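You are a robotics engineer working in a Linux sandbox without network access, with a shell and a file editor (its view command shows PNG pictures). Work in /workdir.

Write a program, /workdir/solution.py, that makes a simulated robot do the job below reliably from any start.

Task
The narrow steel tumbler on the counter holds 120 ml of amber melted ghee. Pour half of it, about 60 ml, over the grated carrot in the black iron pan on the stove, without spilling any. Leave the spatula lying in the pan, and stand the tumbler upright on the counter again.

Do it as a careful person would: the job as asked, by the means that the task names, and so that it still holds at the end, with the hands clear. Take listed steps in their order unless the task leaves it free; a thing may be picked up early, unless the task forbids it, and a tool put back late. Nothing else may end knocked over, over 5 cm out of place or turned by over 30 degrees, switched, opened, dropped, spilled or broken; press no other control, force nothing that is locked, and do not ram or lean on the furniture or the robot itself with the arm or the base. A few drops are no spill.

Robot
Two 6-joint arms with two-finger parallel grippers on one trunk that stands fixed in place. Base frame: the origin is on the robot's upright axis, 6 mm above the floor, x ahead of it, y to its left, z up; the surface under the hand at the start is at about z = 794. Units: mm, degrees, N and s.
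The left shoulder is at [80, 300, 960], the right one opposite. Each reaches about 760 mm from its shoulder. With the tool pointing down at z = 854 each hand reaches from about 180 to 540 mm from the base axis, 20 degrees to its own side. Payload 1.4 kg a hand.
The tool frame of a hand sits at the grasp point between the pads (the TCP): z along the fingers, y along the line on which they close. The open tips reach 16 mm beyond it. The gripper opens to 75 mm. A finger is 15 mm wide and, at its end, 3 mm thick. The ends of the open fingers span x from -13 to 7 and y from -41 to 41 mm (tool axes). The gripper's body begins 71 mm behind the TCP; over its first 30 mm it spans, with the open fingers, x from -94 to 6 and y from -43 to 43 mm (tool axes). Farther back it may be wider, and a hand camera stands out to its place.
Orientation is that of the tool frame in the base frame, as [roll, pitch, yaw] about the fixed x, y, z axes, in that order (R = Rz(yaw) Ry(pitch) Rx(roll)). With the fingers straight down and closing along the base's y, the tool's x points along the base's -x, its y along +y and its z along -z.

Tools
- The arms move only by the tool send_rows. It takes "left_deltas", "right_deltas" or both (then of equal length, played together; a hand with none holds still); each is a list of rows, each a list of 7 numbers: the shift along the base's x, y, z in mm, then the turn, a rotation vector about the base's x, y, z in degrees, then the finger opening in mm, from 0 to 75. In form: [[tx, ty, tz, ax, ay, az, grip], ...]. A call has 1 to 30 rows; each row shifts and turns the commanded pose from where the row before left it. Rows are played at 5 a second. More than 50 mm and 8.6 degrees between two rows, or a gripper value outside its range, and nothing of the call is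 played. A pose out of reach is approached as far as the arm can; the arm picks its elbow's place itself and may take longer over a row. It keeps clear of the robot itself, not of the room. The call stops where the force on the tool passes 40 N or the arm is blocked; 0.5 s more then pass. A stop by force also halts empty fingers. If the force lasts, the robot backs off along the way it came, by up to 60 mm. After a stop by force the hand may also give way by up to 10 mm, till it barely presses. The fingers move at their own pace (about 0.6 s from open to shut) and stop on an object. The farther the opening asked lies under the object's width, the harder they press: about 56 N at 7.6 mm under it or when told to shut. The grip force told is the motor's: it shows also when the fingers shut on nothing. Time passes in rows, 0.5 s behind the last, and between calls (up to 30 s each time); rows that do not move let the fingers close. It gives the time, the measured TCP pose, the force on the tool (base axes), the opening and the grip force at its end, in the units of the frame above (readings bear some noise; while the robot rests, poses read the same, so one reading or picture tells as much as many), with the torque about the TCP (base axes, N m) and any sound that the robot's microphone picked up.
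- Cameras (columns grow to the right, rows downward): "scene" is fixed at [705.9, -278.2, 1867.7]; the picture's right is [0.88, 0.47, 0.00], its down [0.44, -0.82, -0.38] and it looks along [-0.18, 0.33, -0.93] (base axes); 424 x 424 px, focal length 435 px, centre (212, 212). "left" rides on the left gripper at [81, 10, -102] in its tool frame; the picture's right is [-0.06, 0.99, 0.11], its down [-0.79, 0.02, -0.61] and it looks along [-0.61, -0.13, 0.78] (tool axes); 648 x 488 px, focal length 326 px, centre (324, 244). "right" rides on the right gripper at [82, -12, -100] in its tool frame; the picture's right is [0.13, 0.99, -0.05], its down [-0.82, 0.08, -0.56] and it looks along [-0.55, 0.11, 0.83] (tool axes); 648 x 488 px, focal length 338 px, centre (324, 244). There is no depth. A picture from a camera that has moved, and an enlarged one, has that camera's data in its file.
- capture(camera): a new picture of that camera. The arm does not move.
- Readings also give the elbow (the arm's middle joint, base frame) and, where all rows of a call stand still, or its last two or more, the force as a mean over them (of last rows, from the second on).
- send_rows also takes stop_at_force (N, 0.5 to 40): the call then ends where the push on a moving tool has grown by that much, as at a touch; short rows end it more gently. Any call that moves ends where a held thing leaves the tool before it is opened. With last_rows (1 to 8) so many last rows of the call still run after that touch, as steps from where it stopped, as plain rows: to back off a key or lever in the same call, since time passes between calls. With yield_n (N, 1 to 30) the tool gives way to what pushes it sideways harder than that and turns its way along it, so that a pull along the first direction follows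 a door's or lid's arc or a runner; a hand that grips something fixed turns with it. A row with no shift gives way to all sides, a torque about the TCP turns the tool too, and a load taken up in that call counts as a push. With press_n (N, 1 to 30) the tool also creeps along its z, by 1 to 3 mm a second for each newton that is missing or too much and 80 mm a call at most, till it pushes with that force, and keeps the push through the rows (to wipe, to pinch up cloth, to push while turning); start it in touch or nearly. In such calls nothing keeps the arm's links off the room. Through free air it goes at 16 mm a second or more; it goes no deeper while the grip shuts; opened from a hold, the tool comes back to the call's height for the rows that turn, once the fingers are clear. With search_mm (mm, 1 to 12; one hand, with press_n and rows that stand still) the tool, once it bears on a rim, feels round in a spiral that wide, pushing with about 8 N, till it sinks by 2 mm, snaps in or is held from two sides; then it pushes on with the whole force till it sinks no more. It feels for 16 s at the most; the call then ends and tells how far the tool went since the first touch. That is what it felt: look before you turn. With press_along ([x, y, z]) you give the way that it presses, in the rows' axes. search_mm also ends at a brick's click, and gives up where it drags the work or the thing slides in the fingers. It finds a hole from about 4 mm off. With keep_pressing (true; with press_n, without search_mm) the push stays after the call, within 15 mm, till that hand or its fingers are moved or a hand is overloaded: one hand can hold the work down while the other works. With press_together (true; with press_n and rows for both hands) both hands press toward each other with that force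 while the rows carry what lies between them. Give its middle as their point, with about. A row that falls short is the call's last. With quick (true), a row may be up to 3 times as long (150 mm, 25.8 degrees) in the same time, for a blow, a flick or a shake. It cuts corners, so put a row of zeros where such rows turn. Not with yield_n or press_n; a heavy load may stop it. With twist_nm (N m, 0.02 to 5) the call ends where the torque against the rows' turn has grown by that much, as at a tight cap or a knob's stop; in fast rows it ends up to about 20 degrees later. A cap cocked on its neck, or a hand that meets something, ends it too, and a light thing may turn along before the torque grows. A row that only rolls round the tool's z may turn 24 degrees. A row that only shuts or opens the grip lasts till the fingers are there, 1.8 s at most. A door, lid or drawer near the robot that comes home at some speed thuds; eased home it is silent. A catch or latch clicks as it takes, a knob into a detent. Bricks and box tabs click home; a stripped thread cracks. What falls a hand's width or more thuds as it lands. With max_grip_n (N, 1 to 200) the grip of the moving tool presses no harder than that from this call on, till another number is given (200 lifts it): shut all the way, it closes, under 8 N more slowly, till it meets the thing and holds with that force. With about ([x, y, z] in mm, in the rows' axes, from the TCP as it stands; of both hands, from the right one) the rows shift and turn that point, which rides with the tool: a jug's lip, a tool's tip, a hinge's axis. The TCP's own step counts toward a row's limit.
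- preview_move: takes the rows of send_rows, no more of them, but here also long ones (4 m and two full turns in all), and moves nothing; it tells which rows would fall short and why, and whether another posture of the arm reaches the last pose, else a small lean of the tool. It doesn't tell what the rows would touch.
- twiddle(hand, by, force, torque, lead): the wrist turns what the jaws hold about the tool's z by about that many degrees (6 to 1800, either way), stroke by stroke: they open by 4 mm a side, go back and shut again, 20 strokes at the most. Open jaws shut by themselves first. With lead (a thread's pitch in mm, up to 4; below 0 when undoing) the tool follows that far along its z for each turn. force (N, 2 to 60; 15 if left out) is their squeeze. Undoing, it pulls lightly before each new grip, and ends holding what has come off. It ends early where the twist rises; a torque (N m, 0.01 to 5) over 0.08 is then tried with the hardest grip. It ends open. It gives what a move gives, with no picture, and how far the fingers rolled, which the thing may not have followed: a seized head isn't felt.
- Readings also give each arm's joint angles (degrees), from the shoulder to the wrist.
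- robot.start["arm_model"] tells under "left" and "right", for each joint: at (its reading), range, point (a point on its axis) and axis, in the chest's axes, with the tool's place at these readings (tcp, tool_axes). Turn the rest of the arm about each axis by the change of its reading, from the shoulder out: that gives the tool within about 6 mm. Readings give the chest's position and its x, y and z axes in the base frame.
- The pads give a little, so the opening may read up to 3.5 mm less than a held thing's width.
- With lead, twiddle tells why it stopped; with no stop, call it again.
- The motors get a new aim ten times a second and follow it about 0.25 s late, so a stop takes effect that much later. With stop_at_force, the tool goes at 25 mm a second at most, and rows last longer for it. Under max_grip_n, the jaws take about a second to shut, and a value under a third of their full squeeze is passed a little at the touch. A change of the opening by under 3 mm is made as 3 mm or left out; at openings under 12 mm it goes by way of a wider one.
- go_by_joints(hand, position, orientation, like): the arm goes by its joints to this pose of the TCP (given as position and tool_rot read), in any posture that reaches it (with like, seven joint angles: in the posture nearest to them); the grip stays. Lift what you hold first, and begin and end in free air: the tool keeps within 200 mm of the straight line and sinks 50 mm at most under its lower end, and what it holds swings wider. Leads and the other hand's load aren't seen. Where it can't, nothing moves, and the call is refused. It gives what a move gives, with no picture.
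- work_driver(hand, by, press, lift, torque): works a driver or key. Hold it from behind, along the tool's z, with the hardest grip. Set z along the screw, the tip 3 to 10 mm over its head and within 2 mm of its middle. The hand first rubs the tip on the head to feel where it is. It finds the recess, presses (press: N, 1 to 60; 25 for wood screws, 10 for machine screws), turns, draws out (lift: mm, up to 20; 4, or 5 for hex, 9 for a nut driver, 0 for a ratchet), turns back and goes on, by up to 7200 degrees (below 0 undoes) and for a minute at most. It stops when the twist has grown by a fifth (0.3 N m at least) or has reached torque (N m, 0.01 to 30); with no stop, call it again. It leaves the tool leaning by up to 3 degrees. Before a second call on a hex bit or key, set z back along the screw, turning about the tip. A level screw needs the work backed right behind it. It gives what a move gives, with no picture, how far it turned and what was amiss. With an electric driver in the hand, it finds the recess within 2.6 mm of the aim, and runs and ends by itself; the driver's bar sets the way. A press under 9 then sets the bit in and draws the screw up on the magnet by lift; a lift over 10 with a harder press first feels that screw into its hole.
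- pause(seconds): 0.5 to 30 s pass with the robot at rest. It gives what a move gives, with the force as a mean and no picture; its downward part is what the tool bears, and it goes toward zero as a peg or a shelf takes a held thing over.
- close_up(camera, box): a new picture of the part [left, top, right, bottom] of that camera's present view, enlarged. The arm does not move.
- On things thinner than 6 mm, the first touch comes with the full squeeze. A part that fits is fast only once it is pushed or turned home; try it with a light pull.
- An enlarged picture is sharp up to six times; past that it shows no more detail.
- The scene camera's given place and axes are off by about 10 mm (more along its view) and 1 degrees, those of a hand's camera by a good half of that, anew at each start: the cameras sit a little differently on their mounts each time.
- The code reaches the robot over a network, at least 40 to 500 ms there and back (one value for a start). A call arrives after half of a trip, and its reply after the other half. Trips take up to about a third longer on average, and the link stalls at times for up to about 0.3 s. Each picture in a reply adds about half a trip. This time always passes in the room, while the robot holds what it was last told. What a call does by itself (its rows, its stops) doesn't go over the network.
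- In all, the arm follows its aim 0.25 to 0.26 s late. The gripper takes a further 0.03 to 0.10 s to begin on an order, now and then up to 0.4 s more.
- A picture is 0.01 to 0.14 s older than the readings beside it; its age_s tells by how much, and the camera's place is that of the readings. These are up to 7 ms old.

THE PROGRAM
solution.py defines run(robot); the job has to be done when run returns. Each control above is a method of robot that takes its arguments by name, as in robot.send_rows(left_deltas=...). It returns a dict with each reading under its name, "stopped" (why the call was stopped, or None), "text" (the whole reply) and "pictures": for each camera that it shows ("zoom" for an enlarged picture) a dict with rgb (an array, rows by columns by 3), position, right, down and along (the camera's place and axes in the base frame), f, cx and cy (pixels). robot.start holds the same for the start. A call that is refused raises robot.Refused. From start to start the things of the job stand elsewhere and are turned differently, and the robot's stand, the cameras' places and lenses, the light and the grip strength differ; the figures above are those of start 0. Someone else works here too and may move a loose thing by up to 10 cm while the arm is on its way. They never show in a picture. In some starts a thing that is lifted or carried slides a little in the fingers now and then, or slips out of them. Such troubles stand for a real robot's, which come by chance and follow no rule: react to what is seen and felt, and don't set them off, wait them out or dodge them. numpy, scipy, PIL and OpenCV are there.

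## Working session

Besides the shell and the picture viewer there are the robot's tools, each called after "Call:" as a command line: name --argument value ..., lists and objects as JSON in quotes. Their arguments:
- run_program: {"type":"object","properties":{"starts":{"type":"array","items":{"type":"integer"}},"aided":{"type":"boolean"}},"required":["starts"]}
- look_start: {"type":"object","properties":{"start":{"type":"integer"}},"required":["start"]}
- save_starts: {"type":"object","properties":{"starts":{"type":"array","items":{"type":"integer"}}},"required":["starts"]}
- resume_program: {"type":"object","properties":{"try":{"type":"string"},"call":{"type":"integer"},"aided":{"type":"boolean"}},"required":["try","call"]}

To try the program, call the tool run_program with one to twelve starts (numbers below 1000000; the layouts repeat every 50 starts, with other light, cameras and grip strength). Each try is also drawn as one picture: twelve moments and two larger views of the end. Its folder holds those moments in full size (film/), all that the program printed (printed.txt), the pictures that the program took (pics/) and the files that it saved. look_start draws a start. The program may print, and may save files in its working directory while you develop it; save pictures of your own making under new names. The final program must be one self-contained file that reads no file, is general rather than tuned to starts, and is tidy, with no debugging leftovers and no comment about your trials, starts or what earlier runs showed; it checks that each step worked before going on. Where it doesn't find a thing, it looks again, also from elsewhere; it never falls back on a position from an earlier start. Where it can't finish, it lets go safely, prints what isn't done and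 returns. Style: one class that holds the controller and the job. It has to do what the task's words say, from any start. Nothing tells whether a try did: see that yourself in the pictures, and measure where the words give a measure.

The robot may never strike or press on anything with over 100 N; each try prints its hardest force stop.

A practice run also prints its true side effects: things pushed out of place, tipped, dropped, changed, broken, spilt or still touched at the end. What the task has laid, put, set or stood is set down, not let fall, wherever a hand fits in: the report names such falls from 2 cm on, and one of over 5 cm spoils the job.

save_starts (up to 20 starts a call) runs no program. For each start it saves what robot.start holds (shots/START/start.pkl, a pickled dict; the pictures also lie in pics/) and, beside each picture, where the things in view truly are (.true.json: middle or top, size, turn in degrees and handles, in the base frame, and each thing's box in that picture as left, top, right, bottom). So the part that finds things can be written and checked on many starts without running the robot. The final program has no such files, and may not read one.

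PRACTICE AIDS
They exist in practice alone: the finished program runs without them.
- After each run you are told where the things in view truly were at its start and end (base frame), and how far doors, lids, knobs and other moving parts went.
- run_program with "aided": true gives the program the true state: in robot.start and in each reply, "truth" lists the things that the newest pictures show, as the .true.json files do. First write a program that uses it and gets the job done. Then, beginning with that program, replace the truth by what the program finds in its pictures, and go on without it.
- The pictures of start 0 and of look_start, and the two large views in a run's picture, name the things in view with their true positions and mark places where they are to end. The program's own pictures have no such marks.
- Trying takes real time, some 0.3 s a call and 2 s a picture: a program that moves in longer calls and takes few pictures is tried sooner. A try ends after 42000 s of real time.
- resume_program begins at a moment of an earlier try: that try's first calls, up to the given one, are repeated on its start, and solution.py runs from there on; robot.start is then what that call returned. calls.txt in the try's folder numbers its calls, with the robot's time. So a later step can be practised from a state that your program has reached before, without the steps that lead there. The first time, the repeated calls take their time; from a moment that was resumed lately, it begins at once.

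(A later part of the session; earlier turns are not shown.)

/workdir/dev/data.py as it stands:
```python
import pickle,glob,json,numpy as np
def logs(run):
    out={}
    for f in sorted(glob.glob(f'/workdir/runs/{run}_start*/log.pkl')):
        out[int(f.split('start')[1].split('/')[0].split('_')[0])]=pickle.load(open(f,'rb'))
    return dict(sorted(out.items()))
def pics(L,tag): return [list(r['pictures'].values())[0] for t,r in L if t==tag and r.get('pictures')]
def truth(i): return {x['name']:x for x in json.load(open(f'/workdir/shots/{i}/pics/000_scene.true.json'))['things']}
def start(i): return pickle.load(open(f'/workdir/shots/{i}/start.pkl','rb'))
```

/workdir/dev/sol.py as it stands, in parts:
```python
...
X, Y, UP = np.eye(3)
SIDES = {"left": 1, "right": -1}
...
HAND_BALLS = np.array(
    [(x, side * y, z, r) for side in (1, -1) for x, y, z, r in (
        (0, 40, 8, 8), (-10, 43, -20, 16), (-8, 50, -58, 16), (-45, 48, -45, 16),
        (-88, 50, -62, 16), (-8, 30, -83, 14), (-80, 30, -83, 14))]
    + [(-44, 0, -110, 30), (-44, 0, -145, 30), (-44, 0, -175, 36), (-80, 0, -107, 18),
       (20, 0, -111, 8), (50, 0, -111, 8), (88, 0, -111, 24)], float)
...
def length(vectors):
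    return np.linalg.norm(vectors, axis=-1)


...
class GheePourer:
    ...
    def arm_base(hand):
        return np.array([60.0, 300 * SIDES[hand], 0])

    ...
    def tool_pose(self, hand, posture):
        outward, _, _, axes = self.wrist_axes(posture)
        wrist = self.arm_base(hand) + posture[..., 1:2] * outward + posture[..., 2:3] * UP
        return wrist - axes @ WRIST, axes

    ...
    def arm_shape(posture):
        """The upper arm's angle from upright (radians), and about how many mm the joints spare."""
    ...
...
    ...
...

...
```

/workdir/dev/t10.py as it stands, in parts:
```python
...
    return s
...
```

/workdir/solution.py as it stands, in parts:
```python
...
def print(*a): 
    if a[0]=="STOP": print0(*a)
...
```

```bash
            tries = best + spread * self.random.normal(size=(80, 2, 4)) * [15, 80, 80, 0.3]
            tries[0] = best
            vias = start + np.clip(tries[..., 3:], 0, 1) * (goal - start)
            vias[..., :3] += tries[..., :3]
            knots = np.insert(np.insert(vias, 0, start, axis=1), 3, goal, axis=1)
            legs = np.diff(knots, axis=1)
            path = knots[:, :-1, None] + np.linspace(0.04, 1, 14)[:, None] * legs[:, :, None]
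            room = self.room(hand, path, self.held is not None, travelling=True)
            strain = np.maximum(8 - self.arm_shape(path)[1], 0)
            toll = 1 + (np.maximum(65 - room, 0) / 15) ** 3 + strain ** 2
            costs = (toll.mean(2) * length(legs * [7, 1, 1, 2, 2, 1])).sum(1)
            choice = costs.argmin()
            best = tries[choice]
        if room[choice].min() < min(8, room[choice, 0, 0] - 3, room[choice, -1, -1] - 3):
            raise RuntimeError("there is no free way for the arm")
        for knot in knots[choice, 1:]:
            self.move(hand, knot, 35 if self.held is None else 20)

    def park(self, hand, bearing=30):
        """A posture out of the scene camera's way and the other arm's."""
        bearing = SIDES[hand] * max(bearing, SIDES[hand] * self.aim[hand][0])
        return np.array([bearing, 250, 1200, 60, 0, 0.0])

    # Planning.

    def room(self, hand, posture, holding, travelling=False):
        """The least distance between the arm in a posture and the things round it."""
        outward, link, hinge, axes = self.wrist_axes(posture)
        wrist = self.arm_base(hand) + posture[..., 1:2] * outward + posture[..., 2:3] * UP
        knuckle = wrist - LAST_LINK * link
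        upper = self.arm_shape(posture)[0][..., None]
        elbow = (self.arm_base(hand) + (SHOULDER[0] + UPPER_ARM * np.sin(upper)) * outward
                 + (SHOULDER[1] + UPPER_ARM * np.cos(upper)) * UP)
        arm = [wrist + 62 * hinge, (wrist + knuckle) / 2 + 30 * hinge]
        arm += [knuckle + (elbow - knuckle) * part for part in (0, 0.25, 0.5)]
        balls = np.vstack([HAND_BALLS, TUMBLER_BALLS]) if holding else HAND_BALLS
        points = wrist[..., None, :] + (balls[:, :3] - WRIST) @ np.swapaxes(axes, -1, -2)
        points = np.concatenate([points, np.stack(arm, -2)], -2)
        seen = points - self.shift
        local = (seen - self.pan) @ self.cooker_axes
        distances = [
            box_distance(abs(points - 863 * UP) - [192, 415, 32]),
            post_distance(points, self.arm_base(hand) * [1, -1, 1] + 1250 * UP, 70),
            box_distance(abs(local - STOVE_MIDDLE) - STOVE_HALF),
            np.maximum(length(local - 70 * UP) - 165, local[..., 2] - 7),
            length(local - PAN_HANDLE) - 40,
            length(local - KNOB) - 24,
            rod_distance(local, *SPATULA) - 10]
        distances += [post_distance(seen, top, radius) for top, radius in self.pots]
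        if travelling:
            distances.append(seen[..., 2] - self.foot[2] + 35)
            if not holding:
                distances.append(post_distance(seen, self.foot + RIM_HEIGHT * UP, 130) + 15)
        return (np.min(distances, 0) - np.append(balls[:, 3], [40] * len(arm))).min(-1)

    def beside(self, hand, foot, roll, behind=0, above=0):
        """The posture behind and above the grasp of a tumbler that stands at foot."""
        rim, axis = self.held or ((RIM_HEIGHT - GRIP_HEIGHT) * AXIS, AXIS)
        point = rim - (RIM_HEIGHT + above) * axis + behind * AHEAD
        return self.posture_for(hand, point, foot, unit(axis + np.cross(self.lean, axis)), roll)

    def best_grasp(self, hand, side, feet):
        """The room and the roll of the best grasp from one side, for tumblers at these places."""
        rolls = side * np.arange(MAX_ROLL, 59, -4)
        rooms = []
        for roll in rolls:
            way = np.array([self.beside(hand, feet + self.shift, roll, *step)
                            for step in (*APPROACH, (0, LIFT))])
            room = np.minimum(self.room(hand, way, False), 2 * self.arm_shape(way)[1] - 10)
            room[0] -= 8
            rooms.append(np.minimum(room.min(0), AMPLE_ROOM))
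        return np.max(rooms, 0), rolls[np.argmax(rooms, 0)]

    def best_place(self, *grasps):
        """A free place between the stove and the counter's edge that suits all these grasps."""
        here = (self.foot - self.pan) @ self.cooker_axes
        local = here + 20 * np.mgrid[-12:13, -12:31, 0:1].reshape(3, -1).T
        local = local[(abs(local[:, 0] + 370) < 85) & (abs(local[:, 1] - 20) < 220)]
        feet = self.pan + local @ self.cooker_axes.T
        fits = [self.best_grasp(hand, side, feet) for hand, side in grasps]
        room = np.min([room for room, _ in fits]
                      + [post_distance(feet, top, radius) - 50 for top, radius in self.pots], 0)
        best = np.argmax(room - 0.03 * length(feet - self.foot))
        return feet[best], fits[0][1][best]

    def tilted(self, hand, plan, tilt):
        """The posture at a tilt. Until the ghee nears the lip, the lip stays back and high."""
        side, heading, swing, spot = plan
        rim, axis = self.held or ((RIM_HEIGHT - GRIP_HEIGHT) * AXIS, AXIS)
        spout = np.cos(np.radians(heading)) * AHEAD - side * np.sin(np.radians(heading)) * Y
        spout = unit(spout - (spout @ axis) * axis)
        upward = np.cos(np.radians(tilt)) * axis - np.sin(np.radians(tilt)) * spout
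        upward = unit(upward + np.cross(self.lean, upward))
        share = np.tan(np.radians(swing)) * upward[2] / length(upward[:2])
        roll = np.arctan2(upward[0], side * upward[1]) + np.arccos(np.clip(-share, -1, 1))
        roll = np.pi - np.arcsin(np.clip(-share, -1, 1)) - np.arctan2(side * upward[1], upward[0])
        early = max(self.brim_tilt(self.remaining) + 4 - tilt, 0)
        outward = unit((spot - self.arm_base(hand)) * [1, 1, 0])
        lip = spot + self.shift - (2 + 0.15 * early) * early * outward + 0.14 * early ** 2 * UP
        return self.posture_for(hand, rim + RIM_RADIUS * spout, lip, upward,
                                side * min(np.degrees(roll), MAX_ROLL))

    def best_pour(self, hand, side):
        """The merit (below 0: unfit) and the plan of a low pour, well inside the carrot."""
        local = np.mgrid[-84:1:12, -72:73:12, 60:121:12].reshape(3, -1).T.astype(float)
        local = local[(length(local[:, :2]) < 86) & (length(local[:, :2]) > 55)
                      & (rod_distance(local[:, :2], *SPATULA[:, :2]) > 48)]
        spots = self.pan + local @ self.cooker_axes.T
        taste = 0.2 * (local[:, 2] - 60) + 0.25 * (length(local[:, :2]) - 55)
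        onset = self.brim_tilt(self.remaining)
        tilts = onset - 12, onset - 4, onset + 3, self.brim_tilt(self.to_keep()) + 3
        best = -np.inf, None
        for heading, swing in itertools.product((70, 80, 90, 100), (-20, -5, 10, 25)):
            way = np.array([self.tilted(hand, (side, heading, swing, spots), t) for t in tilts])
            spare = self.arm_shape(way + self.sag[hand])[1].min(0)
            fit = np.flatnonzero(spare > 0)
            if len(fit):
                room = np.minimum(self.room(hand, way[:, fit], True).min(0), 30)
                merit = 3 * (room - 12) + np.minimum(spare[fit], 15) - taste[fit]
                if merit.max() > best[0]:
                    best = merit.max(), (side, heading, swing, spots[fit[merit.argmax()]])
        return best

    # Shapes in pictures.

    @staticmethod
    def edge_strength(picture, points, ways, sigma):
        """From 0 to 1: how clearly edges show at these points, running these ways."""
        down, right = np.gradient(blur(brightness(picture), sigma))
        pixels = project(picture, points)
        along = unit(project(picture, points + ways) - pixels)
        step = sample(right, pixels) * along[..., 1] - sample(down, pixels) * along[..., 0]
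        step = sigma * abs(np.nan_to_num(step))
        return step / (step + 0.08)

    @staticmethod
    def ring_votes(field, radius, width):
        """How well a field of doubled edge angles (complex) fits a ring round each cell."""
        size = int(radius + 4 * width)
        y, x = np.mgrid[-size:size + 1, -size:size + 1]
        ring = np.exp(-0.5 * ((np.hypot(x, y) - radius) / width) ** 2)
        ring = ring / ring.sum() * np.exp(2j * np.arctan2(y, x))
        return cv2.filter2D(field.real, -1, ring.real) + cv2.filter2D(field.imag, -1, ring.imag)

    def find_ring(self, picture, near, axis, radius, shade, cell, reach, spread):
        """The middle and the score of a thin ring, bright (shade 1) or dark (shade -1)."""
        border = int(radius * (1 + spread) / cell) + 4
        steps = cell * np.arange(-border - reach // cell, border + reach // cell + 1)
        a, b = spokes(axis, 4)[:2]
        grid = near + steps[None, :, None] * a + steps[:, None, None] * b
        image = blur(-shade * sample(brightness(picture), project(picture, grid)), 1.1)
        xx, yy, xy = (np.nan_to_num(cv2.Sobel(image, -1, *order)) / 4
                      for order in ((2, 0), (0, 2), (1, 1)))
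        line, field = np.maximum(xx + yy, 0), xx - yy + 2j * xy
        field *= line / (line + 0.02) / (abs(field) + 1e-6)
        sizes = np.arange(radius * (1 - spread), radius * (1 + spread), cell)
        inner = np.s_[border:-border, border:-border]
        votes = np.array([self.ring_votes(field, size / cell, 1)[inner] for size in sizes])
        k, row, column = np.unravel_index(votes.argmax(), votes.shape)
        eye = picture["position"]
        return eye + (grid[inner][row, column] - eye) * radius / sizes[k], votes.max()

    def round_things(self, picture, height, radius, least):
        """The middles of round outlines at about this height, the clearest first."""
        x, y = np.meshgrid(np.arange(150, 950, 2.0), np.arange(-950, 950, 2.0))
        grid = np.stack([x, y, np.full_like(x, height)], -1)
        image = blur(sample(brightness(picture), project(picture, grid)), 0.8)
        down, right = np.nan_to_num(np.gradient(image))
        field = (right + 1j * down) ** 2
        votes = self.ring_votes(field / (abs(field) + 0.001), radius / 2, 1.25)
        peaks = (votes == cv2.dilate(votes, np.ones((radius, radius)))) & (votes > least)
        return grid[peaks][np.argsort(-votes[peaks])]

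    @staticmethod
    def trace_ring(picture, middle, axis, radius, shade, reach):
        """Pixels on a thin bright or dark line that runs near a circle."""
        radii = radius + np.arange(-reach - 1.5, reach + 1.5, 0.15)
        pixels = project(picture, middle + radii[:, None] * spokes(axis, 120)[:, None])
        cuts = shade * gaussian_filter1d(sample(brightness(picture), pixels), 2, axis=1)
        rise = np.maximum(cuts[:, 10:-10] - cuts[:, :-20], 0)
        fall = np.maximum(cuts[:, 10:-10] - cuts[:, 20:], 0)
        line = np.nan_to_num(np.sqrt(rise * fall))
        return pixels[np.arange(len(line)), 10 + line.argmax(1)][line.max(1) > 0.04]

    @staticmethod
    def is_carrot(picture):
        colour = np.log(blur(picture["rgb"].astype(np.float32), 1) + 8)
        redness = colour[..., 0] - colour[..., 1]
        return redness > np.percentile(redness, 30) + 0.22

    # The gauge.

    @staticmethod
    def volume(level, tilt=0):
        """The ml under a surface that crosses the tilted tumbler's axis at this level."""
        levels = np.arange(0.25, NECK_LEVEL, 0.5)
        radii = FLOOR_RADIUS + TAPER * levels
        chord = np.clip((levels - level) / max(np.tan(np.radians(tilt)), 0.02) / radii, -1, 1)
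        return (radii ** 2 * (np.arccos(chord) - chord * np.sqrt(1 - chord ** 2))).sum() / 2000

    def brim_tilt(self, amount):
        """The tilt at which the tumbler just holds this many ml."""
        def excess(tilt):
            return self.volume(NECK_LEVEL - NECK_RADIUS * np.tan(np.radians(tilt)), tilt) - amount
        return brentq(excess, 1, 89)

    def to_keep(self):
        full = self.full or self.remaining
        return full - (full / 2 + PORTION) / 2

    @staticmethod
    def ghee_edge(picture, rim, axis, upright):
        """Pixels where the ghee meets the steel."""
        red, green, blue = np.moveaxis(picture["rgb"].astype(np.float32) + 6, -1, 0)
        yellow = blur(np.log((red + green) / 2 / blue), 0.8)
        corners = project(picture, rim + (RIM_RADIUS - 1.7) * spokes(axis, 120))
        mouth = cv2.fillPoly(np.zeros(yellow.shape, np.uint8), [corners.round().astype(np.int32)], 1)
        tints = yellow[mouth > 0]
        steel = np.median(tints[tints < np.percentile(tints, 15) + 0.1])
        pools = outlines((yellow > steel + 0.13) & (mouth > 0), 3)
        if not pools:
            return np.zeros((0, 2))
        pool = max(pools, key=cv2.contourArea)[::2]
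        edge = pool[cv2.erode(mouth, np.ones((7, 7)), borderValue=0)[pool[:, 1], pool[:, 0]] > 0]
        outward = unit(edge - pool.mean(0) + 1e-6)
        if not upright or not len(edge):
            return edge + 0.8 * outward
        # Seen from above, the colour fades toward the wall, and the edge is a step in brightness.
        steps = np.arange(-3, 9, 0.25)
        cuts = sample(brightness(picture), edge[:, None] + steps[:, None] * outward[:, None])
        slopes = np.nan_to_num(gaussian_filter1d(cuts, 2.5, axis=1, order=1))
        return edge + steps[6 + slopes[:, 6:-6].argmax(1), None] * outward

    def gauge_upright(self, picture, near, upward, reach, spread):
        """The rim, axis and ml of an upright tumbler with ghee in it, or None."""
        rim, score = self.find_ring(picture, near, upward, RIM_RADIUS, 1, 0.6, reach, spread)
        if score < 0.3:
            return None
        edge = self.ghee_edge(picture, rim, upward, True)
        if len(edge) < 30:
            return None
        leans = np.radians(spokes(upward, 4)[:2])

        def radii(pixels, fit, depth):
            axis = unit(upward + fit[3:5] @ leans)
            middle = fit[:3] - depth * axis
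            return length(on_plane(picture, pixels, middle, axis) - middle)

        def floor_depth(fit):
            return DEPTH - fit[5] + fit[5] / REFRACTIVE_INDEX

        def misfit(fit):
            return np.concatenate([
                (radii(bead, fit, 0) - RIM_RADIUS) / 0.3,
                (radii(edge, fit, DEPTH - fit[5]) - FLOOR_RADIUS - TAPER * fit[5]) / 0.3,
                (radii(seam, fit, floor_depth(fit)) - fit[6]) / 0.4,
                fit[3:5] / 5, [2 * (fit[6] - FLOOR_RADIUS)]])

        fit, seam = np.array([*rim, 0, 0, DEPTH / 2, FLOOR_RADIUS]), np.zeros((0, 2))
        for window in (3, 1.5, 1):
            bead = self.trace_ring(picture, fit[:3], unit(upward + fit[3:5] @ leans),
                                   RIM_RADIUS, 1, window)
            result = least_squares(misfit, fit, loss="cauchy" if len(seam) else "soft_l1")
            fit, axis = result.x, unit(upward + result.x[3:5] @ leans)
            seam = self.trace_ring(picture, fit[:3] - floor_depth(fit) * axis, axis, fit[6], -1, window)
            seam = seam[radii(seam, fit, DEPTH - NECK_LEVEL) < NECK_RADIUS - 2]
        if np.mean(abs(result.fun) < 1.7) < 0.6 or not 8 < fit[5] < 80:
            return None
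        return fit[:3], axis, self.volume(fit[5])

    def gauge_tilted(self, picture, upward):
        """The true upward (tool frame) and the ml in the held tumbler, from the ghee's surface."""
        rim, axis = self.held
        seen, score = self.find_ring(picture, rim, axis, RIM_RADIUS, 1, 0.6, 15, 0.12)
        if score < 0.25 or length(np.cross(seen - rim, axis)) > 2 or length(seen - rim) > 4:
            return None
        ways = rays(picture, self.ghee_edge(picture, rim, axis, False))
        ways /= (ways @ axis)[:, None]
        eye = picture["position"] - rim + DEPTH * axis
        on_floor, slant = eye - ways * (eye @ axis), ways - axis
        a = length(slant) ** 2 - TAPER ** 2
        b = (on_floor * slant).sum(1) - TAPER * FLOOR_RADIUS
        c = np.maximum(length(on_floor) ** 2 - FLOOR_RADIUS ** 2, 0)
        levels = c / (np.sqrt(np.maximum(b * b - a * c, 0)) - b + 1e-9)
        shore = (on_floor + levels[:, None] * ways)[levels < NECK_LEVEL - 11]
        if len(shore) < 40:
            return None
        leans = spokes(upward, 4)[:2]
        result = least_squares(lambda fit: 2 * (shore @ unit(upward + fit[:2] @ leans) - fit[2]),
                               [0, 0, np.median(shore @ upward)], loss="soft_l1")
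        normal = unit(upward + result.x[:2] @ leans)
        if np.median(abs(result.fun)) > 2.5 or angle(normal, upward) > 12:
            return None
        return normal, self.volume(result.x[2] / (normal @ axis), angle(normal, axis))

    # Looking.

    def calibrate(self, picture):
        """How far a hand's camera sits from its given place, by the open fingers' edges."""
        edges = np.vstack([FINGER_EDGES, FINGER_EDGES * [1, -1, 1]])
        points = np.linspace(edges[:, 0], edges[:, 1], 14).reshape(-1, 3)
        ways = np.tile(unit(edges[:, 1] - edges[:, 0]), (14, 1))
        shift = np.zeros(3)
        for step, count, sigma in ((2, 9, 3), (0.5, 5, 1.2)):
            span = slice(-count, count + 1)
            shifts = shift + step * np.mgrid[span, span, span].reshape(3, -1).T
            scores = self.edge_strength(picture, points - shifts[:, None], ways, sigma).mean(1)
            shift = shifts[scores.argmax()]
        return shift

    def hand_picture(self):
        """A picture from the working hand, with its camera's data in the tool frame."""
        picture = dict(self.robot.capture(camera=self.hand)["pictures"][self.hand])
        place, axes = self.read_pose(self.hand)
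        picture["position"] = picture["position"] - place
        for key in ("position", "right", "down", "along"):
            picture[key] = picture[key] @ axes
        if self.hand not in self.camera_shift:
            self.camera_shift[self.hand] = self.calibrate(picture)
        picture["position"] += self.camera_shift[self.hand]
        return picture

    def scene_close_up(self, middle, radius):
        scene = self.robot.start["pictures"]["scene"]
        half = radius * scene["f"] / ((middle - scene["position"]) @ scene["along"])
        pixel = np.clip(project(scene, middle), half, np.array(scene["rgb"].shape[1::-1]) - half)
        box = [int(value) for value in (*(pixel - half), *(pixel + half))]
        return self.robot.close_up(camera="scene", box=box)["pictures"]["zoom"]

    def find_carrot(self, scene):
        """The middle of the largest patch of carrot colour that has about the pan's size."""
        height = ROUGH_COUNTER + PAN_HEIGHT - CARROT_DEPTH
        largest, middle = 12000, None
        for outline in outlines(self.is_carrot(scene), 5):
            patch = on_plane(scene, outline, height * UP, UP)[:, :2].astype(np.float32)
            centre, radius = cv2.minEnclosingCircle(patch)
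            if radius < 1.25 * PAN_RADIUS and cv2.contourArea(patch) > largest:
                largest, middle = cv2.contourArea(patch), np.array([*centre, height])
        return middle

    def find_pan(self, scene):
        """Place the pan by its rim, and tell from the spatula's handle how it is turned."""
        carrot = self.find_carrot(scene)
        if carrot is None:
            return False
        picture = self.scene_close_up(carrot - 70 * X, 270)
        pan, score = self.find_ring(picture, carrot + CARROT_DEPTH * UP, UP, PAN_RADIUS, -1, 1.3, 45, 0.06)
        turns = Rotation.from_rotvec(np.radians(np.arange(-45, 45, 0.5))[:, None] * UP).as_matrix()
        way = unit(SPATULA[1] - SPATULA[0])
        handle, across = np.linspace(*SPATULA, 54)[13:-1], 10.5 * unit(np.cross(UP, way))
        scores = np.minimum(*(
            self.edge_strength(picture, pan + side @ turns.transpose(0, 2, 1), (turns @ way)[:, None], 1.5)
            for side in (handle + across, handle - across))).mean(1)
        if score < 0.22 or scores.max() < 0.2:
            return False
        self.pan, self.cooker_axes = pan, turns[scores.argmax()]
        return True

    def find_tumbler(self, scene):
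        """Look closely at the round things that hold something amber, and note the others."""
        colour = np.log(blur(scene["rgb"].astype(np.float32), 0.7) + 6)
        amber = colour[..., 0] - colour[..., 2]
        disc = np.arange(4, 37, 4)[:, None, None] * spokes(UP, 24)
        height = self.pan[2] - PAN_HEIGHT + RIM_HEIGHT
        tops = self.round_things(scene, height, 35, 0.33)
        for top in sorted(tops, key=lambda top: length(top - self.pan)):
            tints = np.nan_to_num(sample(amber, project(scene, top + disc)))
            if length(top - self.pan) < 240 or np.percentile(tints, 88) < np.median(tints[-1]) + 0.25:
                continue
            found = self.gauge_upright(self.scene_close_up(top, 85), top, UP, 20, 0.05)
            if found and angle(found[1], UP) < 8:
                self.foot = found[0] - RIM_HEIGHT * UP
                self.remaining = self.remaining or found[2]
                self.pots = [(pot, radius + 8) for rise, radius in ((105, 80), (82, 40))
                             for pot in self.round_things(scene, self.foot[2] + rise, radius, 0.42)
                             if radius + 25 < length((pot - self.foot)[:2]) < 400]
                return True
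        return False

    def survey(self):
        """Find the pan and the tumbler; if they don't show, swing the arms aside and look again."""
        for bearing in (45, 65, None):
            scene = self.robot.capture(camera="scene")["pictures"]["scene"]
            if self.find_pan(scene) and self.find_tumbler(scene):
                return
            if bearing:
                self.clear_view(bearing)
        raise RuntimeError("the pan with the spatula or the upright tumbler is not to be seen")

    def see_standing(self, reach):
        """Place the standing tumbler by the hand's camera. Gives its rim and axis in the tool frame."""
        place, axes = self.read_pose(self.hand)
        upward = unit(axes[2] - np.cross(self.lean, axes[2]))
        near = (self.stand - place) @ axes + RIM_HEIGHT * upward
        for _ in range(2):
            found = self.gauge_upright(self.hand_picture(), near, upward, reach + 10, 0.25)
            if found and length(np.cross(found[0] - near, upward)) < reach and angle(found[1], axes[2]) < 10:
                rim, axis, self.remaining = found
                self.stand = place + axes @ (rim - RIM_HEIGHT * axis)
                self.lean = np.cross(axis, axes[2])
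                return rim, axis
        raise RuntimeError("the tumbler does not stand where it was")

    def see_held(self):
        """Gauge the upright tumbler in the hand, and note how it now sits in the fingers."""
        for _ in range(2):
            found = self.gauge_upright(self.hand_picture(), *self.held, 25, 0.25)
            if found and self.grips():
                self.held, self.remaining = found[:2], found[2]
                return
        raise RuntimeError("the tumbler does not sit well in the hand")

    def grips(self):
        return 48 < self.reply[self.hand + "_finger_gap"] < 73

    def see_over_pan(self):
        """Tie the arm's readings to the scene camera by the held tumbler's rim, if that shows."""
        place, axes = self.read_pose(self.hand)
        rim, axis = place + axes @ self.held[0], axes @ self.held[1]
        picture = self.scene_close_up(rim - self.shift, 90)
        seen, score = self.find_ring(picture, rim - self.shift, axis, RIM_RADIUS, 1, 0.6, 45, 0.05)
        if score > 0.25:
            bead = self.trace_ring(picture, seen, axis, RIM_RADIUS, 1, 1.5)
            leans = np.radians(spokes(axis, 4)[:2])

            def misfit(fit):
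                points = on_plane(picture, bead, fit[:3], unit(axis + fit[3:] @ leans))
                return np.concatenate([(length(points - fit[:3]) - RIM_RADIUS) / 0.4, fit[3:] / 3,
                                       (rim - self.shift - fit[:3]) / 15])
            self.shift = rim - least_squares(misfit, [*seen, 0, 0], loss="soft_l1").x[:3]

    # The job.

    def clear_view(self, bearing):
        """Raise the arms that are near the stove and swing them outward."""
        carrot = self.find_carrot(self.robot.start["pictures"]["scene"])
        for hand in SIDES:
            if carrot is None or abs(carrot[1] - self.arm_base(hand)[1]) < 650:
                if self.read_pose(hand)[0][2] < ROUGH_COUNTER + 150:
                    self.move(hand, self.aim[hand] + [0, -20, 80, -5, 0, 0], 35)
                self.move(hand, self.park(hand, bearing), 35)

    def pick_up(self, hand, roll):
        self.hand = hand
        self.travel(hand, self.beside(hand, self.foot, roll, *APPROACH[0]))
        self.stand = self.foot
        self.see_standing(45)
        for step in APPROACH[1:]:
            for _ in range(4):
                self.move(hand, self.beside(hand, self.stand, roll, *step))
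                rim, axis = self.see_standing(15)
                miss = rim - (RIM_HEIGHT - GRIP_HEIGHT - step[1]) * axis - step[0] * AHEAD
                if abs(miss[1]) < 2.5 and length(miss) < 6:
                    break
            if abs(miss[1]) > 5 or length(miss) > 10:
                raise RuntimeError("the fingers do not line up with the tumbler")
        self.shift = self.stand - self.foot
        self.full = self.full or self.remaining
        self.held = rim, axis
        self.play(hand, np.zeros((4, 6)), max_grip_n=GRIP_FORCE)
        self.see_held()
        self.move(hand, self.beside(hand, self.stand, roll, 0, LIFT), settle=2)
        self.see_held()

    def carry_to(self, foot, roll):
        """Bring the tumbler upright to just above a place on the counter."""
        self.foot, self.stand = foot, foot + self.shift
        self.travel(self.hand, self.beside(self.hand, self.stand, roll, 0, LIFT + 14))
        self.see_held()

    def tilt_to(self, tilt, speed):
        """Tilt the tumbler and gauge it: its true tilt and the ml, or None if it has slid."""
        self.move(self.hand, self.tilted(self.hand, self.plan, tilt), speed)
        return self.gauge_tilted(self.hand_picture(), self.read_pose(self.hand)[1][2])

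    def aim_over_carrot(self, side):
        """Bring the lip over the carrot, just short of pouring. False if the tumbler has slid."""
        hand, onset = self.hand, self.brim_tilt(self.remaining)
        self.travel(hand, self.tilted(hand, self.pour_plan(side), onset - 12))
        for tilt in (onset - 9, onset - 4):
            gauged = self.gauge_tilted(self.hand_picture(), self.read_pose(hand)[1][2])
            if gauged is None:
                return False
            self.lean = np.cross(gauged[0], self.read_pose(hand)[1][2])
            self.see_over_pan()
            self.plan = self.pour_plan(side)
            self.move(hand, self.tilted(hand, self.plan, tilt), settle=1)
        return True

    def pour_plan(self, side):
        merit, plan = self.best_pour(self.hand, side)
        if merit < 0:
            raise RuntimeError("the lip cannot be brought over the carrot")
        return plan

    def let_run(self):
        """Tilt by steps until the gauge shows what is to be kept."""
        hand, keep = self.hand, self.to_keep()
        tilt, last = self.brim_tilt(self.remaining) - 4, self.brim_tilt(keep) + 0.5
        before = np.inf
        for _ in range(40):
            gauged = self.gauge_tilted(self.hand_picture(), self.read_pose(hand)[1][2])
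            if gauged is None or gauged[1] < keep + 2 or tilt > last + 6:
                return
            lacking = min(last - angle(gauged[0], self.held[1]), last + 1 - tilt)
            if lacking > 0.6 or before - gauged[1] < 1:
                tilt += np.clip(0.7 * lacking, 0.5, 4)
                self.drive(hand, self.tilted(hand, self.plan, tilt) + self.sag[hand], 6)
            else:
                self.reply = self.robot.pause(seconds=0.5)
            before = gauged[1]

    def stop_running(self):
        """Tilt back over the carrot and let the last drop fall there."""
        plan, self.plan = self.plan, None
        onset = self.brim_tilt(self.remaining)
        for tilt in (onset + 3, onset - 4):
            self.move(self.hand, self.tilted(self.hand, plan, tilt), 20)
        self.reply = self.robot.pause(seconds=2)
        self.move(self.hand, self.tilted(self.hand, plan, onset - 12))

    def pour(self, side):
        """Pour, gauge the tumbler upright over the counter, and top up if too little has run."""
        at_counter = self.shift, self.lean
        place = self.best_place((self.hand, side))
        for _ in range(4):
            if self.poured_enough():
                return
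            try:
                if self.aim_over_carrot(side):
                    self.let_run()
                if self.plan:
                    self.stop_running()
            finally:
                self.shift, self.lean = at_counter
            self.carry_to(*place)

    def poured_enough(self):
        return self.full is not None and self.remaining < self.to_keep() + 6

    def set_down(self):
        """Lower the tumbler until the counter bears it, let go and see that it stands."""
        hand, roll = self.hand, self.posture(self.hand)[5]
        self.move(hand, self.beside(hand, self.stand, roll, 0, LIFT), settle=1)
        lags = []
        for above in range(LIFT - 4, -33, -4):
            self.drive(hand, self.beside(hand, self.stand, roll, 0, above) + self.sag[hand], 4)
            lags.append(self.read_pose(hand)[0][2] - above)
            if lags[-1] - min(lags) > 9:
                break
        else:
            raise RuntimeError("the counter is not felt under the tumbler")
        self.let_go()
        self.see_standing(20)

    def let_go(self):
        self.held = None
        self.play(self.hand, np.zeros((4, 6)))
        self.sag[self.hand] = self.aim[self.hand] - self.posture(self.hand)

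    def withdraw(self):
        """Draw the open fingers back from the tumbler and park the arm."""
        hand = self.hand
        if self.stand is not None:
            place, axes = self.read_pose(hand)
            rise = self.stand[2] + GRIP_HEIGHT + APPROACH[0][1] - place[2]
            if rise > 10:
                point = rise * (AXIS + AHEAD * APPROACH[0][0] / APPROACH[0][1])
                self.move(hand, self.posture_for(hand, point - 2 * rise * AXIS, place, axes[2], self.posture(hand)[5]))
        self.travel(hand, self.parked[hand])
        self.hand = self.stand = None
        self.shift, self.lean = np.zeros(3), np.zeros(3)

    def work(self):
        """One round: pour if an arm that reaches the pan can take the tumbler, else move it there."""
        ways = list(itertools.product(SIDES, (-1, 1)))
        grasps = {way: self.best_grasp(*way, self.foot) for way in ways}
        merits = {way: self.best_pour(*way)[0] for way in ways}
        pourers = [way for way in ways if merits[way] > max(0, max(merits.values()) - 20)]
        if not pourers:
            raise RuntimeError("no arm reaches over the carrot")
        pourer = max(pourers, key=lambda way: grasps[way][0] + 0.2 * merits[way])
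        taker = max(ways, key=lambda way: grasps[way][0])
        if grasps[pourer][0] >= min(ENOUGH_ROOM, grasps[taker][0] - 3):
            taker = pourer
        if grasps[taker][0] < 0:
            raise RuntimeError("there is no room to take the tumbler")
        self.pick_up(taker[0], grasps[taker][1])
        if taker == pourer:
            self.pour(pourer[1])
        else:
            places = [self.best_place(taker, way) for way in pourers]
            self.carry_to(*max(zip(places, pourers), key=lambda pair: self.best_grasp(*pair[1], pair[0][0])[0])[0])
        self.set_down()
        self.withdraw()

    def make_safe(self):
        """After a failed step: stand the tumbler on the counter and take the hand away."""
        if self.held is not None and self.grips():
            if self.plan:
                self.stop_running()
            self.carry_to(*self.best_place((self.hand, np.sign(self.aim[self.hand][5]))))
            self.set_down()
        elif self.held is not None:
            self.let_go()
        if self.hand:
            self.withdraw()

    def run(self):
        self.clear_view(30)
        self.parked = {hand: self.park(hand) for hand in SIDES}
        for _ in range(8):
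            try:
                self.make_safe()
                self.survey()
                if self.poured_enough():
                    print(f"Done: poured {self.full - self.remaining:.0f} of {self.full:.0f} ml.")
                    return
                self.work()
            except (RuntimeError, self.robot.Refused) as trouble:
                print(f"Trouble: {trouble}.")
        print("Not done.")


def run(robot):
    GheePourer(robot).run()
E
cat > t10.py <<'E'
import sys,time
from data import *
from sol import *
np.set_printoptions(precision=0,suppress=True,linewidth=200)
def make(i):
    class R: start=start(i)
    g=truth(i);z0=g['steel tumbler']['foot_top_z'][0];s=GheePourer(R);Ry=Rotation.from_euler('z',g['kadai pan']['yaw']+90,degrees=True).as_matrix()
    s.pan=np.array(g['kadai pan']['centre'])+Ry@[0,-13,0];s.pan[2]=z0+209;s.cooker_axes=Ry;s.foot=np.r_[g['steel tumbler']['centre'][:2],z0];s.remaining=120
    s.pots=[(np.r_[t['centre'][:2],z0+(105 if 'pot' in n else 82)],t['size'][0]/2+5) for n,t in g.items() if('pot' in n or 'bowl' in n or 'lid' in n) and length(t['centre']-s.foot)<400]
    return s
if __name__=='__main__':
  for i in range(40):
    s=make(i);t=time.time();o=[]
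    for h in SIDES:
        for sd in(-1,1):
            r,roll=s.best_grasp(h,sd,s.foot);m,p=s.best_pour(h,sd)
            o.append(f"{h[0]}{roll} {max(r,-99):.0f}"+(f" P{m:.0f} {p[1]},{p[2]} {(p[3]-s.pan)@s.cooker_axes}" if m>-20 else ''))
    print(i,' | '.join(o))
  print(time.time()-t)
E
python3 t10.py
```

```text
0 l-112 21 P45 80,-20 [-84.  12. 108.] | l80 21 P51 80,-20 [-72.  36.  96.] | r-76 23 | r112 29
1 l-112 26 | l112 34 | r-112 40 | r112 -27
2 l-112 25 P35 80,-20 [-84.  12.  96.] | l108 -19 P39 80,-20 [-60.  60.  84.] | r-60 -8 | r104 35
3 l-112 -35 P52 90,-20 [-84.  12. 108.] | l108 -20 P49 80,-20 [-72.  36.  96.] | r-72 -17 | r88 40
4 l-112 -25 P54 80,-20 [-84.  12.  96.] | l112 4 P57 80,-20 [-72.  24.  96.] | r-60 20 | r112 -8
5 l-112 -99 | l112 -99 | r-80 40 P51 90,-20 [-84.  12. 108.] | r84 40 P46 80,-20 [-84.  12. 108.]
6 l-112 -28 P43 80,-20 [-84.  12.  96.] | l112 31 P46 80,-20 [-72.  36.  84.] | r-76 40 | r112 40
7 l-112 -6 P52 80,-20 [-72.  12. 108.] | l112 40 P58 80,-20 [-60.  36.  96.] | r-112 40 | r112 -6
8 l-112 -0 P55 80,-20 [-72.  12. 108.] | l108 -11 P58 80,-20 [-60.  36.  96.] | r-60 -0 | r112 40
9 l-112 40 P47 80,-20 [-84.  12.  96.] | l112 -47 P50 80,-20 [-60.  60.  84.] | r-112 -46 | r104 14
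10 l-112 40 P48 80,-20 [-84.  12. 108.] | l112 -15 P56 80,-20 [-60.  48.  84.] | r-112 -15 | r112 40
11 l-112 -4 P6 80,-20 [-84.  12.  72.] | l112 40 | r-104 40 | r112 40
12 l-112 16 P55 80,-20 [-72.  12. 108.] | l104 18 P59 80,-20 [-60.  24.  96.] | r-72 18 | r112 6
13 l-112 40 P25 80,-20 [-84.  12.  84.] | l112 -0 P10 80,-20 [-72.  36.  72.] | r-64 8 | r112 40
14 l-72 40 P28 90,10 [-84.  12.  96.] | l64 40 P40 80,-20 [-84.  12.  96.] | r-112 -99 | r112 -99
15 l-92 -22 P58 80,-20 [-60.  12. 108.] | l112 40 P61 80,-20 [-48.  36.  96.] | r-112 26 | r112 38
16 l-112 30 P44 80,-20 [-84.  12.  96.] | l108 27 P49 80,-20 [-60.  60.  84.] | r-108 27 | r112 26
17 l-112 3 P34 80,-20 [-84.  12.  96.] | l96 13 P28 80,-20 [-72.  36.  84.] | r-64 20 | r112 40
18 l-112 -26 P24 80,-20 [-84.  12.  84.] | l112 14 P10 80,-20 [-72.  36.  72.] | r-64 33 | r108 40
19 l-112 9 | l112 10 | r-64 27 | r100 40
20 l-112 -36 P51 80,-20 [-84.  12.  96.] | l112 -36 P53 80,-20 [-60.  60.  84.] | r-76 40 | r112 40
21 l-112 40 P2 80,-5 [-84.  12.  72.] | l72 -41 | r-72 -39 | r76 40
22 l-92 -33 P48 80,-20 [-84.  12. 108.] | l108 21 P54 80,-20 [-72.  36.  96.] | r-68 33 | r112 40
23 l-112 40 P47 90,-5 [-84.  12.  96.] | l96 40 P40 90,-20 [-84.  12. 108.] | r-112 -85 | r112 -85
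24 l-112 40 P-1 90,-20 [-84.  12.  84.] | l72 17 | r-112 14 | r112 40
25 l-112 -22 P54 80,-20 [-72.  12.  96.] | l112 -22 P58 80,-20 [-60.  36.  96.] | r-92 -22 | r72 40
26 l-112 28 P58 80,-20 [-60.  12. 108.] | l112 -4 P61 80,-20 [-48.  36.  96.] | r-68 -4 | r112 40
27 l-112 33 P46 80,-20 [-84.  12. 108.] | l112 30 P52 80,-20 [-72.  36.  96.] | r-108 40 | r112 -28
28 l-104 -33 P40 80,-20 [-84.  12.  96.] | l112 -25 P40 80,-20 [-60.  60.  84.] | r-60 14 | r76 34
29 l-112 -70 | l112 -70 | r-80 40 | r112 40 P40 80,-20 [-84.  12.  84.]
30 l-112 -13 P38 80,-20 [-84.  12.  96.] | l112 40 P44 80,-20 [-72.  36.  96.] | r-112 40 | r112 40
31 l-112 -11 P5 80,-20 [-84.  12.  72.] | l112 28 | r-72 40 | r112 40
32 l-112 40 | l112 -33 P-17 80,-20 [-84.  12.  72.] | r-60 -31 | r76 -2
33 l-112 40 P47 80,-20 [-84.  12. 108.] | l104 -44 P54 80,-20 [-72.  36.  96.] | r-108 -45 | r100 40
34 l-112 40 P53 80,-20 [-72.  12.  96.] | l68 -6 P56 80,-20 [-60.  48.  96.] | r-112 -6 | r112 40
35 l-112 -99 | l112 -99 | r-68 40 | r64 40
36 l-112 40 | l72 11 | r-72 11 | r112 12
37 l-112 14 P21 80,-20 [-84.  12.  84.] | l92 17 P6 80,-20 [-60.  60.  72.] | r-68 20 | r112 40
38 l-108 -17 P39 80,-20 [-84.  12. 108.] | l112 -17 P45 80,-20 [-72.  36.  96.] | r-60 -16 | r84 28
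39 l-112 40 P47 80,-20 [-84.  12.  96.] | l112 -29 P48 80,-20 [-60.  60.  84.] | r-112 -29 | r100 40
0.15744233131408691
```

```bash
cd /workdir/dev; cat > t11.py <<'E'
from t10 import *
for i in(1,11,19,21,24,31,32,35,36):
    s=make(i);print(i,s.pan,[round(length((s.pan-s.arm_base(h))[:2])) for h in SIDES],end='; ')
s=make(36);print(s.brim_tilt(120),s.brim_tilt(60));s.remaining=235
for hd in(70,80,90,100,110):
  for sw in(-35,-20,0):
    o=[]
    for t in(45,51,55,58,62,67):
        oo=[]
        for hz in(60,90):
            d=np.arange(500,800,2.);sp=s.arm_base('left')+d[:,None]*X+(1010+hz)*UP;P=s.tilted('left',(-1,hd,sw,sp),t);k=np.flatnonzero(s.arm_shape(P)[1]>0)[-1];oo.append(int(d[k]))
        p,R=s.tool_pose('left',P[k]);low=((p+HAND_BALLS[:,:3]@R.T)[:,2]-HAND_BALLS[:,3]).min()-sp[0,2]
        o.append(f'{oo[0]}/{oo[1]} {low:.0f} s{P[k,4]:.0f}')
    print(hd,sw,' | '.join(o))
E
python3 t11.py
```

```text
1 [ 760.  -36. 1007.] [777, 748]; 11 [ 756.   27. 1015.] [747, 769]; 19 [ 752.  -38. 1014.] [770, 740]; 21 [ 774.   53. 1004.] [756, 797]; 24 [ 801.  158. 1001.] [754, 871]; 31 [ 761.   22. 1004.] [754, 771]; 32 [ 805.  232. 1014.] [748, 916]; 35 [ 757.  -62. 1016.] [785, 736]; 36 [ 763.  -54. 1001.] [787, 745]; 51.98690438357297 65.3687710325704
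70 -35 632/614 -43 s-5 | 646/628 -40 s3 | 654/636 -37 s9 | 660/642 -36 s14 | 666/648 -33 s20 | 670/652 -29 s29
70 -20 632/614 -43 s-5 | 646/628 -40 s3 | 654/636 -37 s9 | 660/642 -36 s14 | 666/648 -33 s20 | 670/652 -29 s20
70 0 632/614 -43 s-5 | 640/622 -40 s-0 | 642/624 -37 s-0 | 644/626 -36 s-0 | 648/630 -33 s-0 | 654/636 -29 s-0
80 -35 644/628 -54 s-12 | 662/646 -49 s-4 | 674/658 -46 s2 | 682/666 -43 s7 | 692/676 -39 s15 | 700/684 -34 s26
80 -20 644/628 -54 s-12 | 662/646 -49 s-4 | 674/658 -46 s2 | 682/666 -43 s7 | 692/676 -39 s15 | 698/684 -34 s20
80 0 644/628 -54 s-12 | 662/646 -49 s-4 | 670/656 -46 s-0 | 674/658 -43 s-0 | 678/662 -39 s-0 | 682/668 -34 s-0
90 -35 644/630 -68 s-22 | 664/650 -64 s-15 | 678/666 -61 s-10 | 690/676 -59 s-5 | 704/692 -56 s4 | 720/706 -52 s18
90 -20 644/630 -68 s-22 | 664/650 -64 s-15 | 678/666 -61 s-10 | 690/676 -59 s-5 | 704/692 -56 s4 | 720/706 -52 s18
90 0 644/630 -68 s-22 | 664/650 -64 s-15 | 678/666 -61 s-10 | 690/676 -59 s-5 | 700/686 -56 s-0 | 704/692 -52 s-0
100 -35 632/620 -80 s-34 | 648/636 -78 s-32 | 660/648 -76 s-29 | 670/658 -74 s-26 | 684/674 -72 s-20 | 710/700 -68 s-7
100 -20 632/620 -80 s-34 | 648/636 -78 s-32 | 660/648 -76 s-29 | 670/658 -74 s-26 | 684/674 -72 s-20 | 710/700 -68 s-7
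100 0 632/620 -80 s-34 | 648/636 -78 s-32 | 660/648 -76 s-29 | 670/658 -74 s-26 | 684/674 -72 s-20 | 710/700 -68 s-7
110 -35 610/598 -91 s-49 | 614/604 -90 s-51 | 616/606 -89 s-53 | 614/606 -87 s-55 | 610/600 -85 s-59 | 588/580 -83 s-69
110 -20 610/598 -91 s-49 | 614/604 -90 s-51 | 616/606 -89 s-53 | 614/606 -87 s-55 | 610/600 -85 s-59 | 588/580 -83 s-69
110 0 610/598 -91 s-49 | 614/604 -90 s-51 | 616/606 -89 s-53 | 614/606 -87 s-55 | 610/600 -85 s-59 | 588/580 -83 s-69
```

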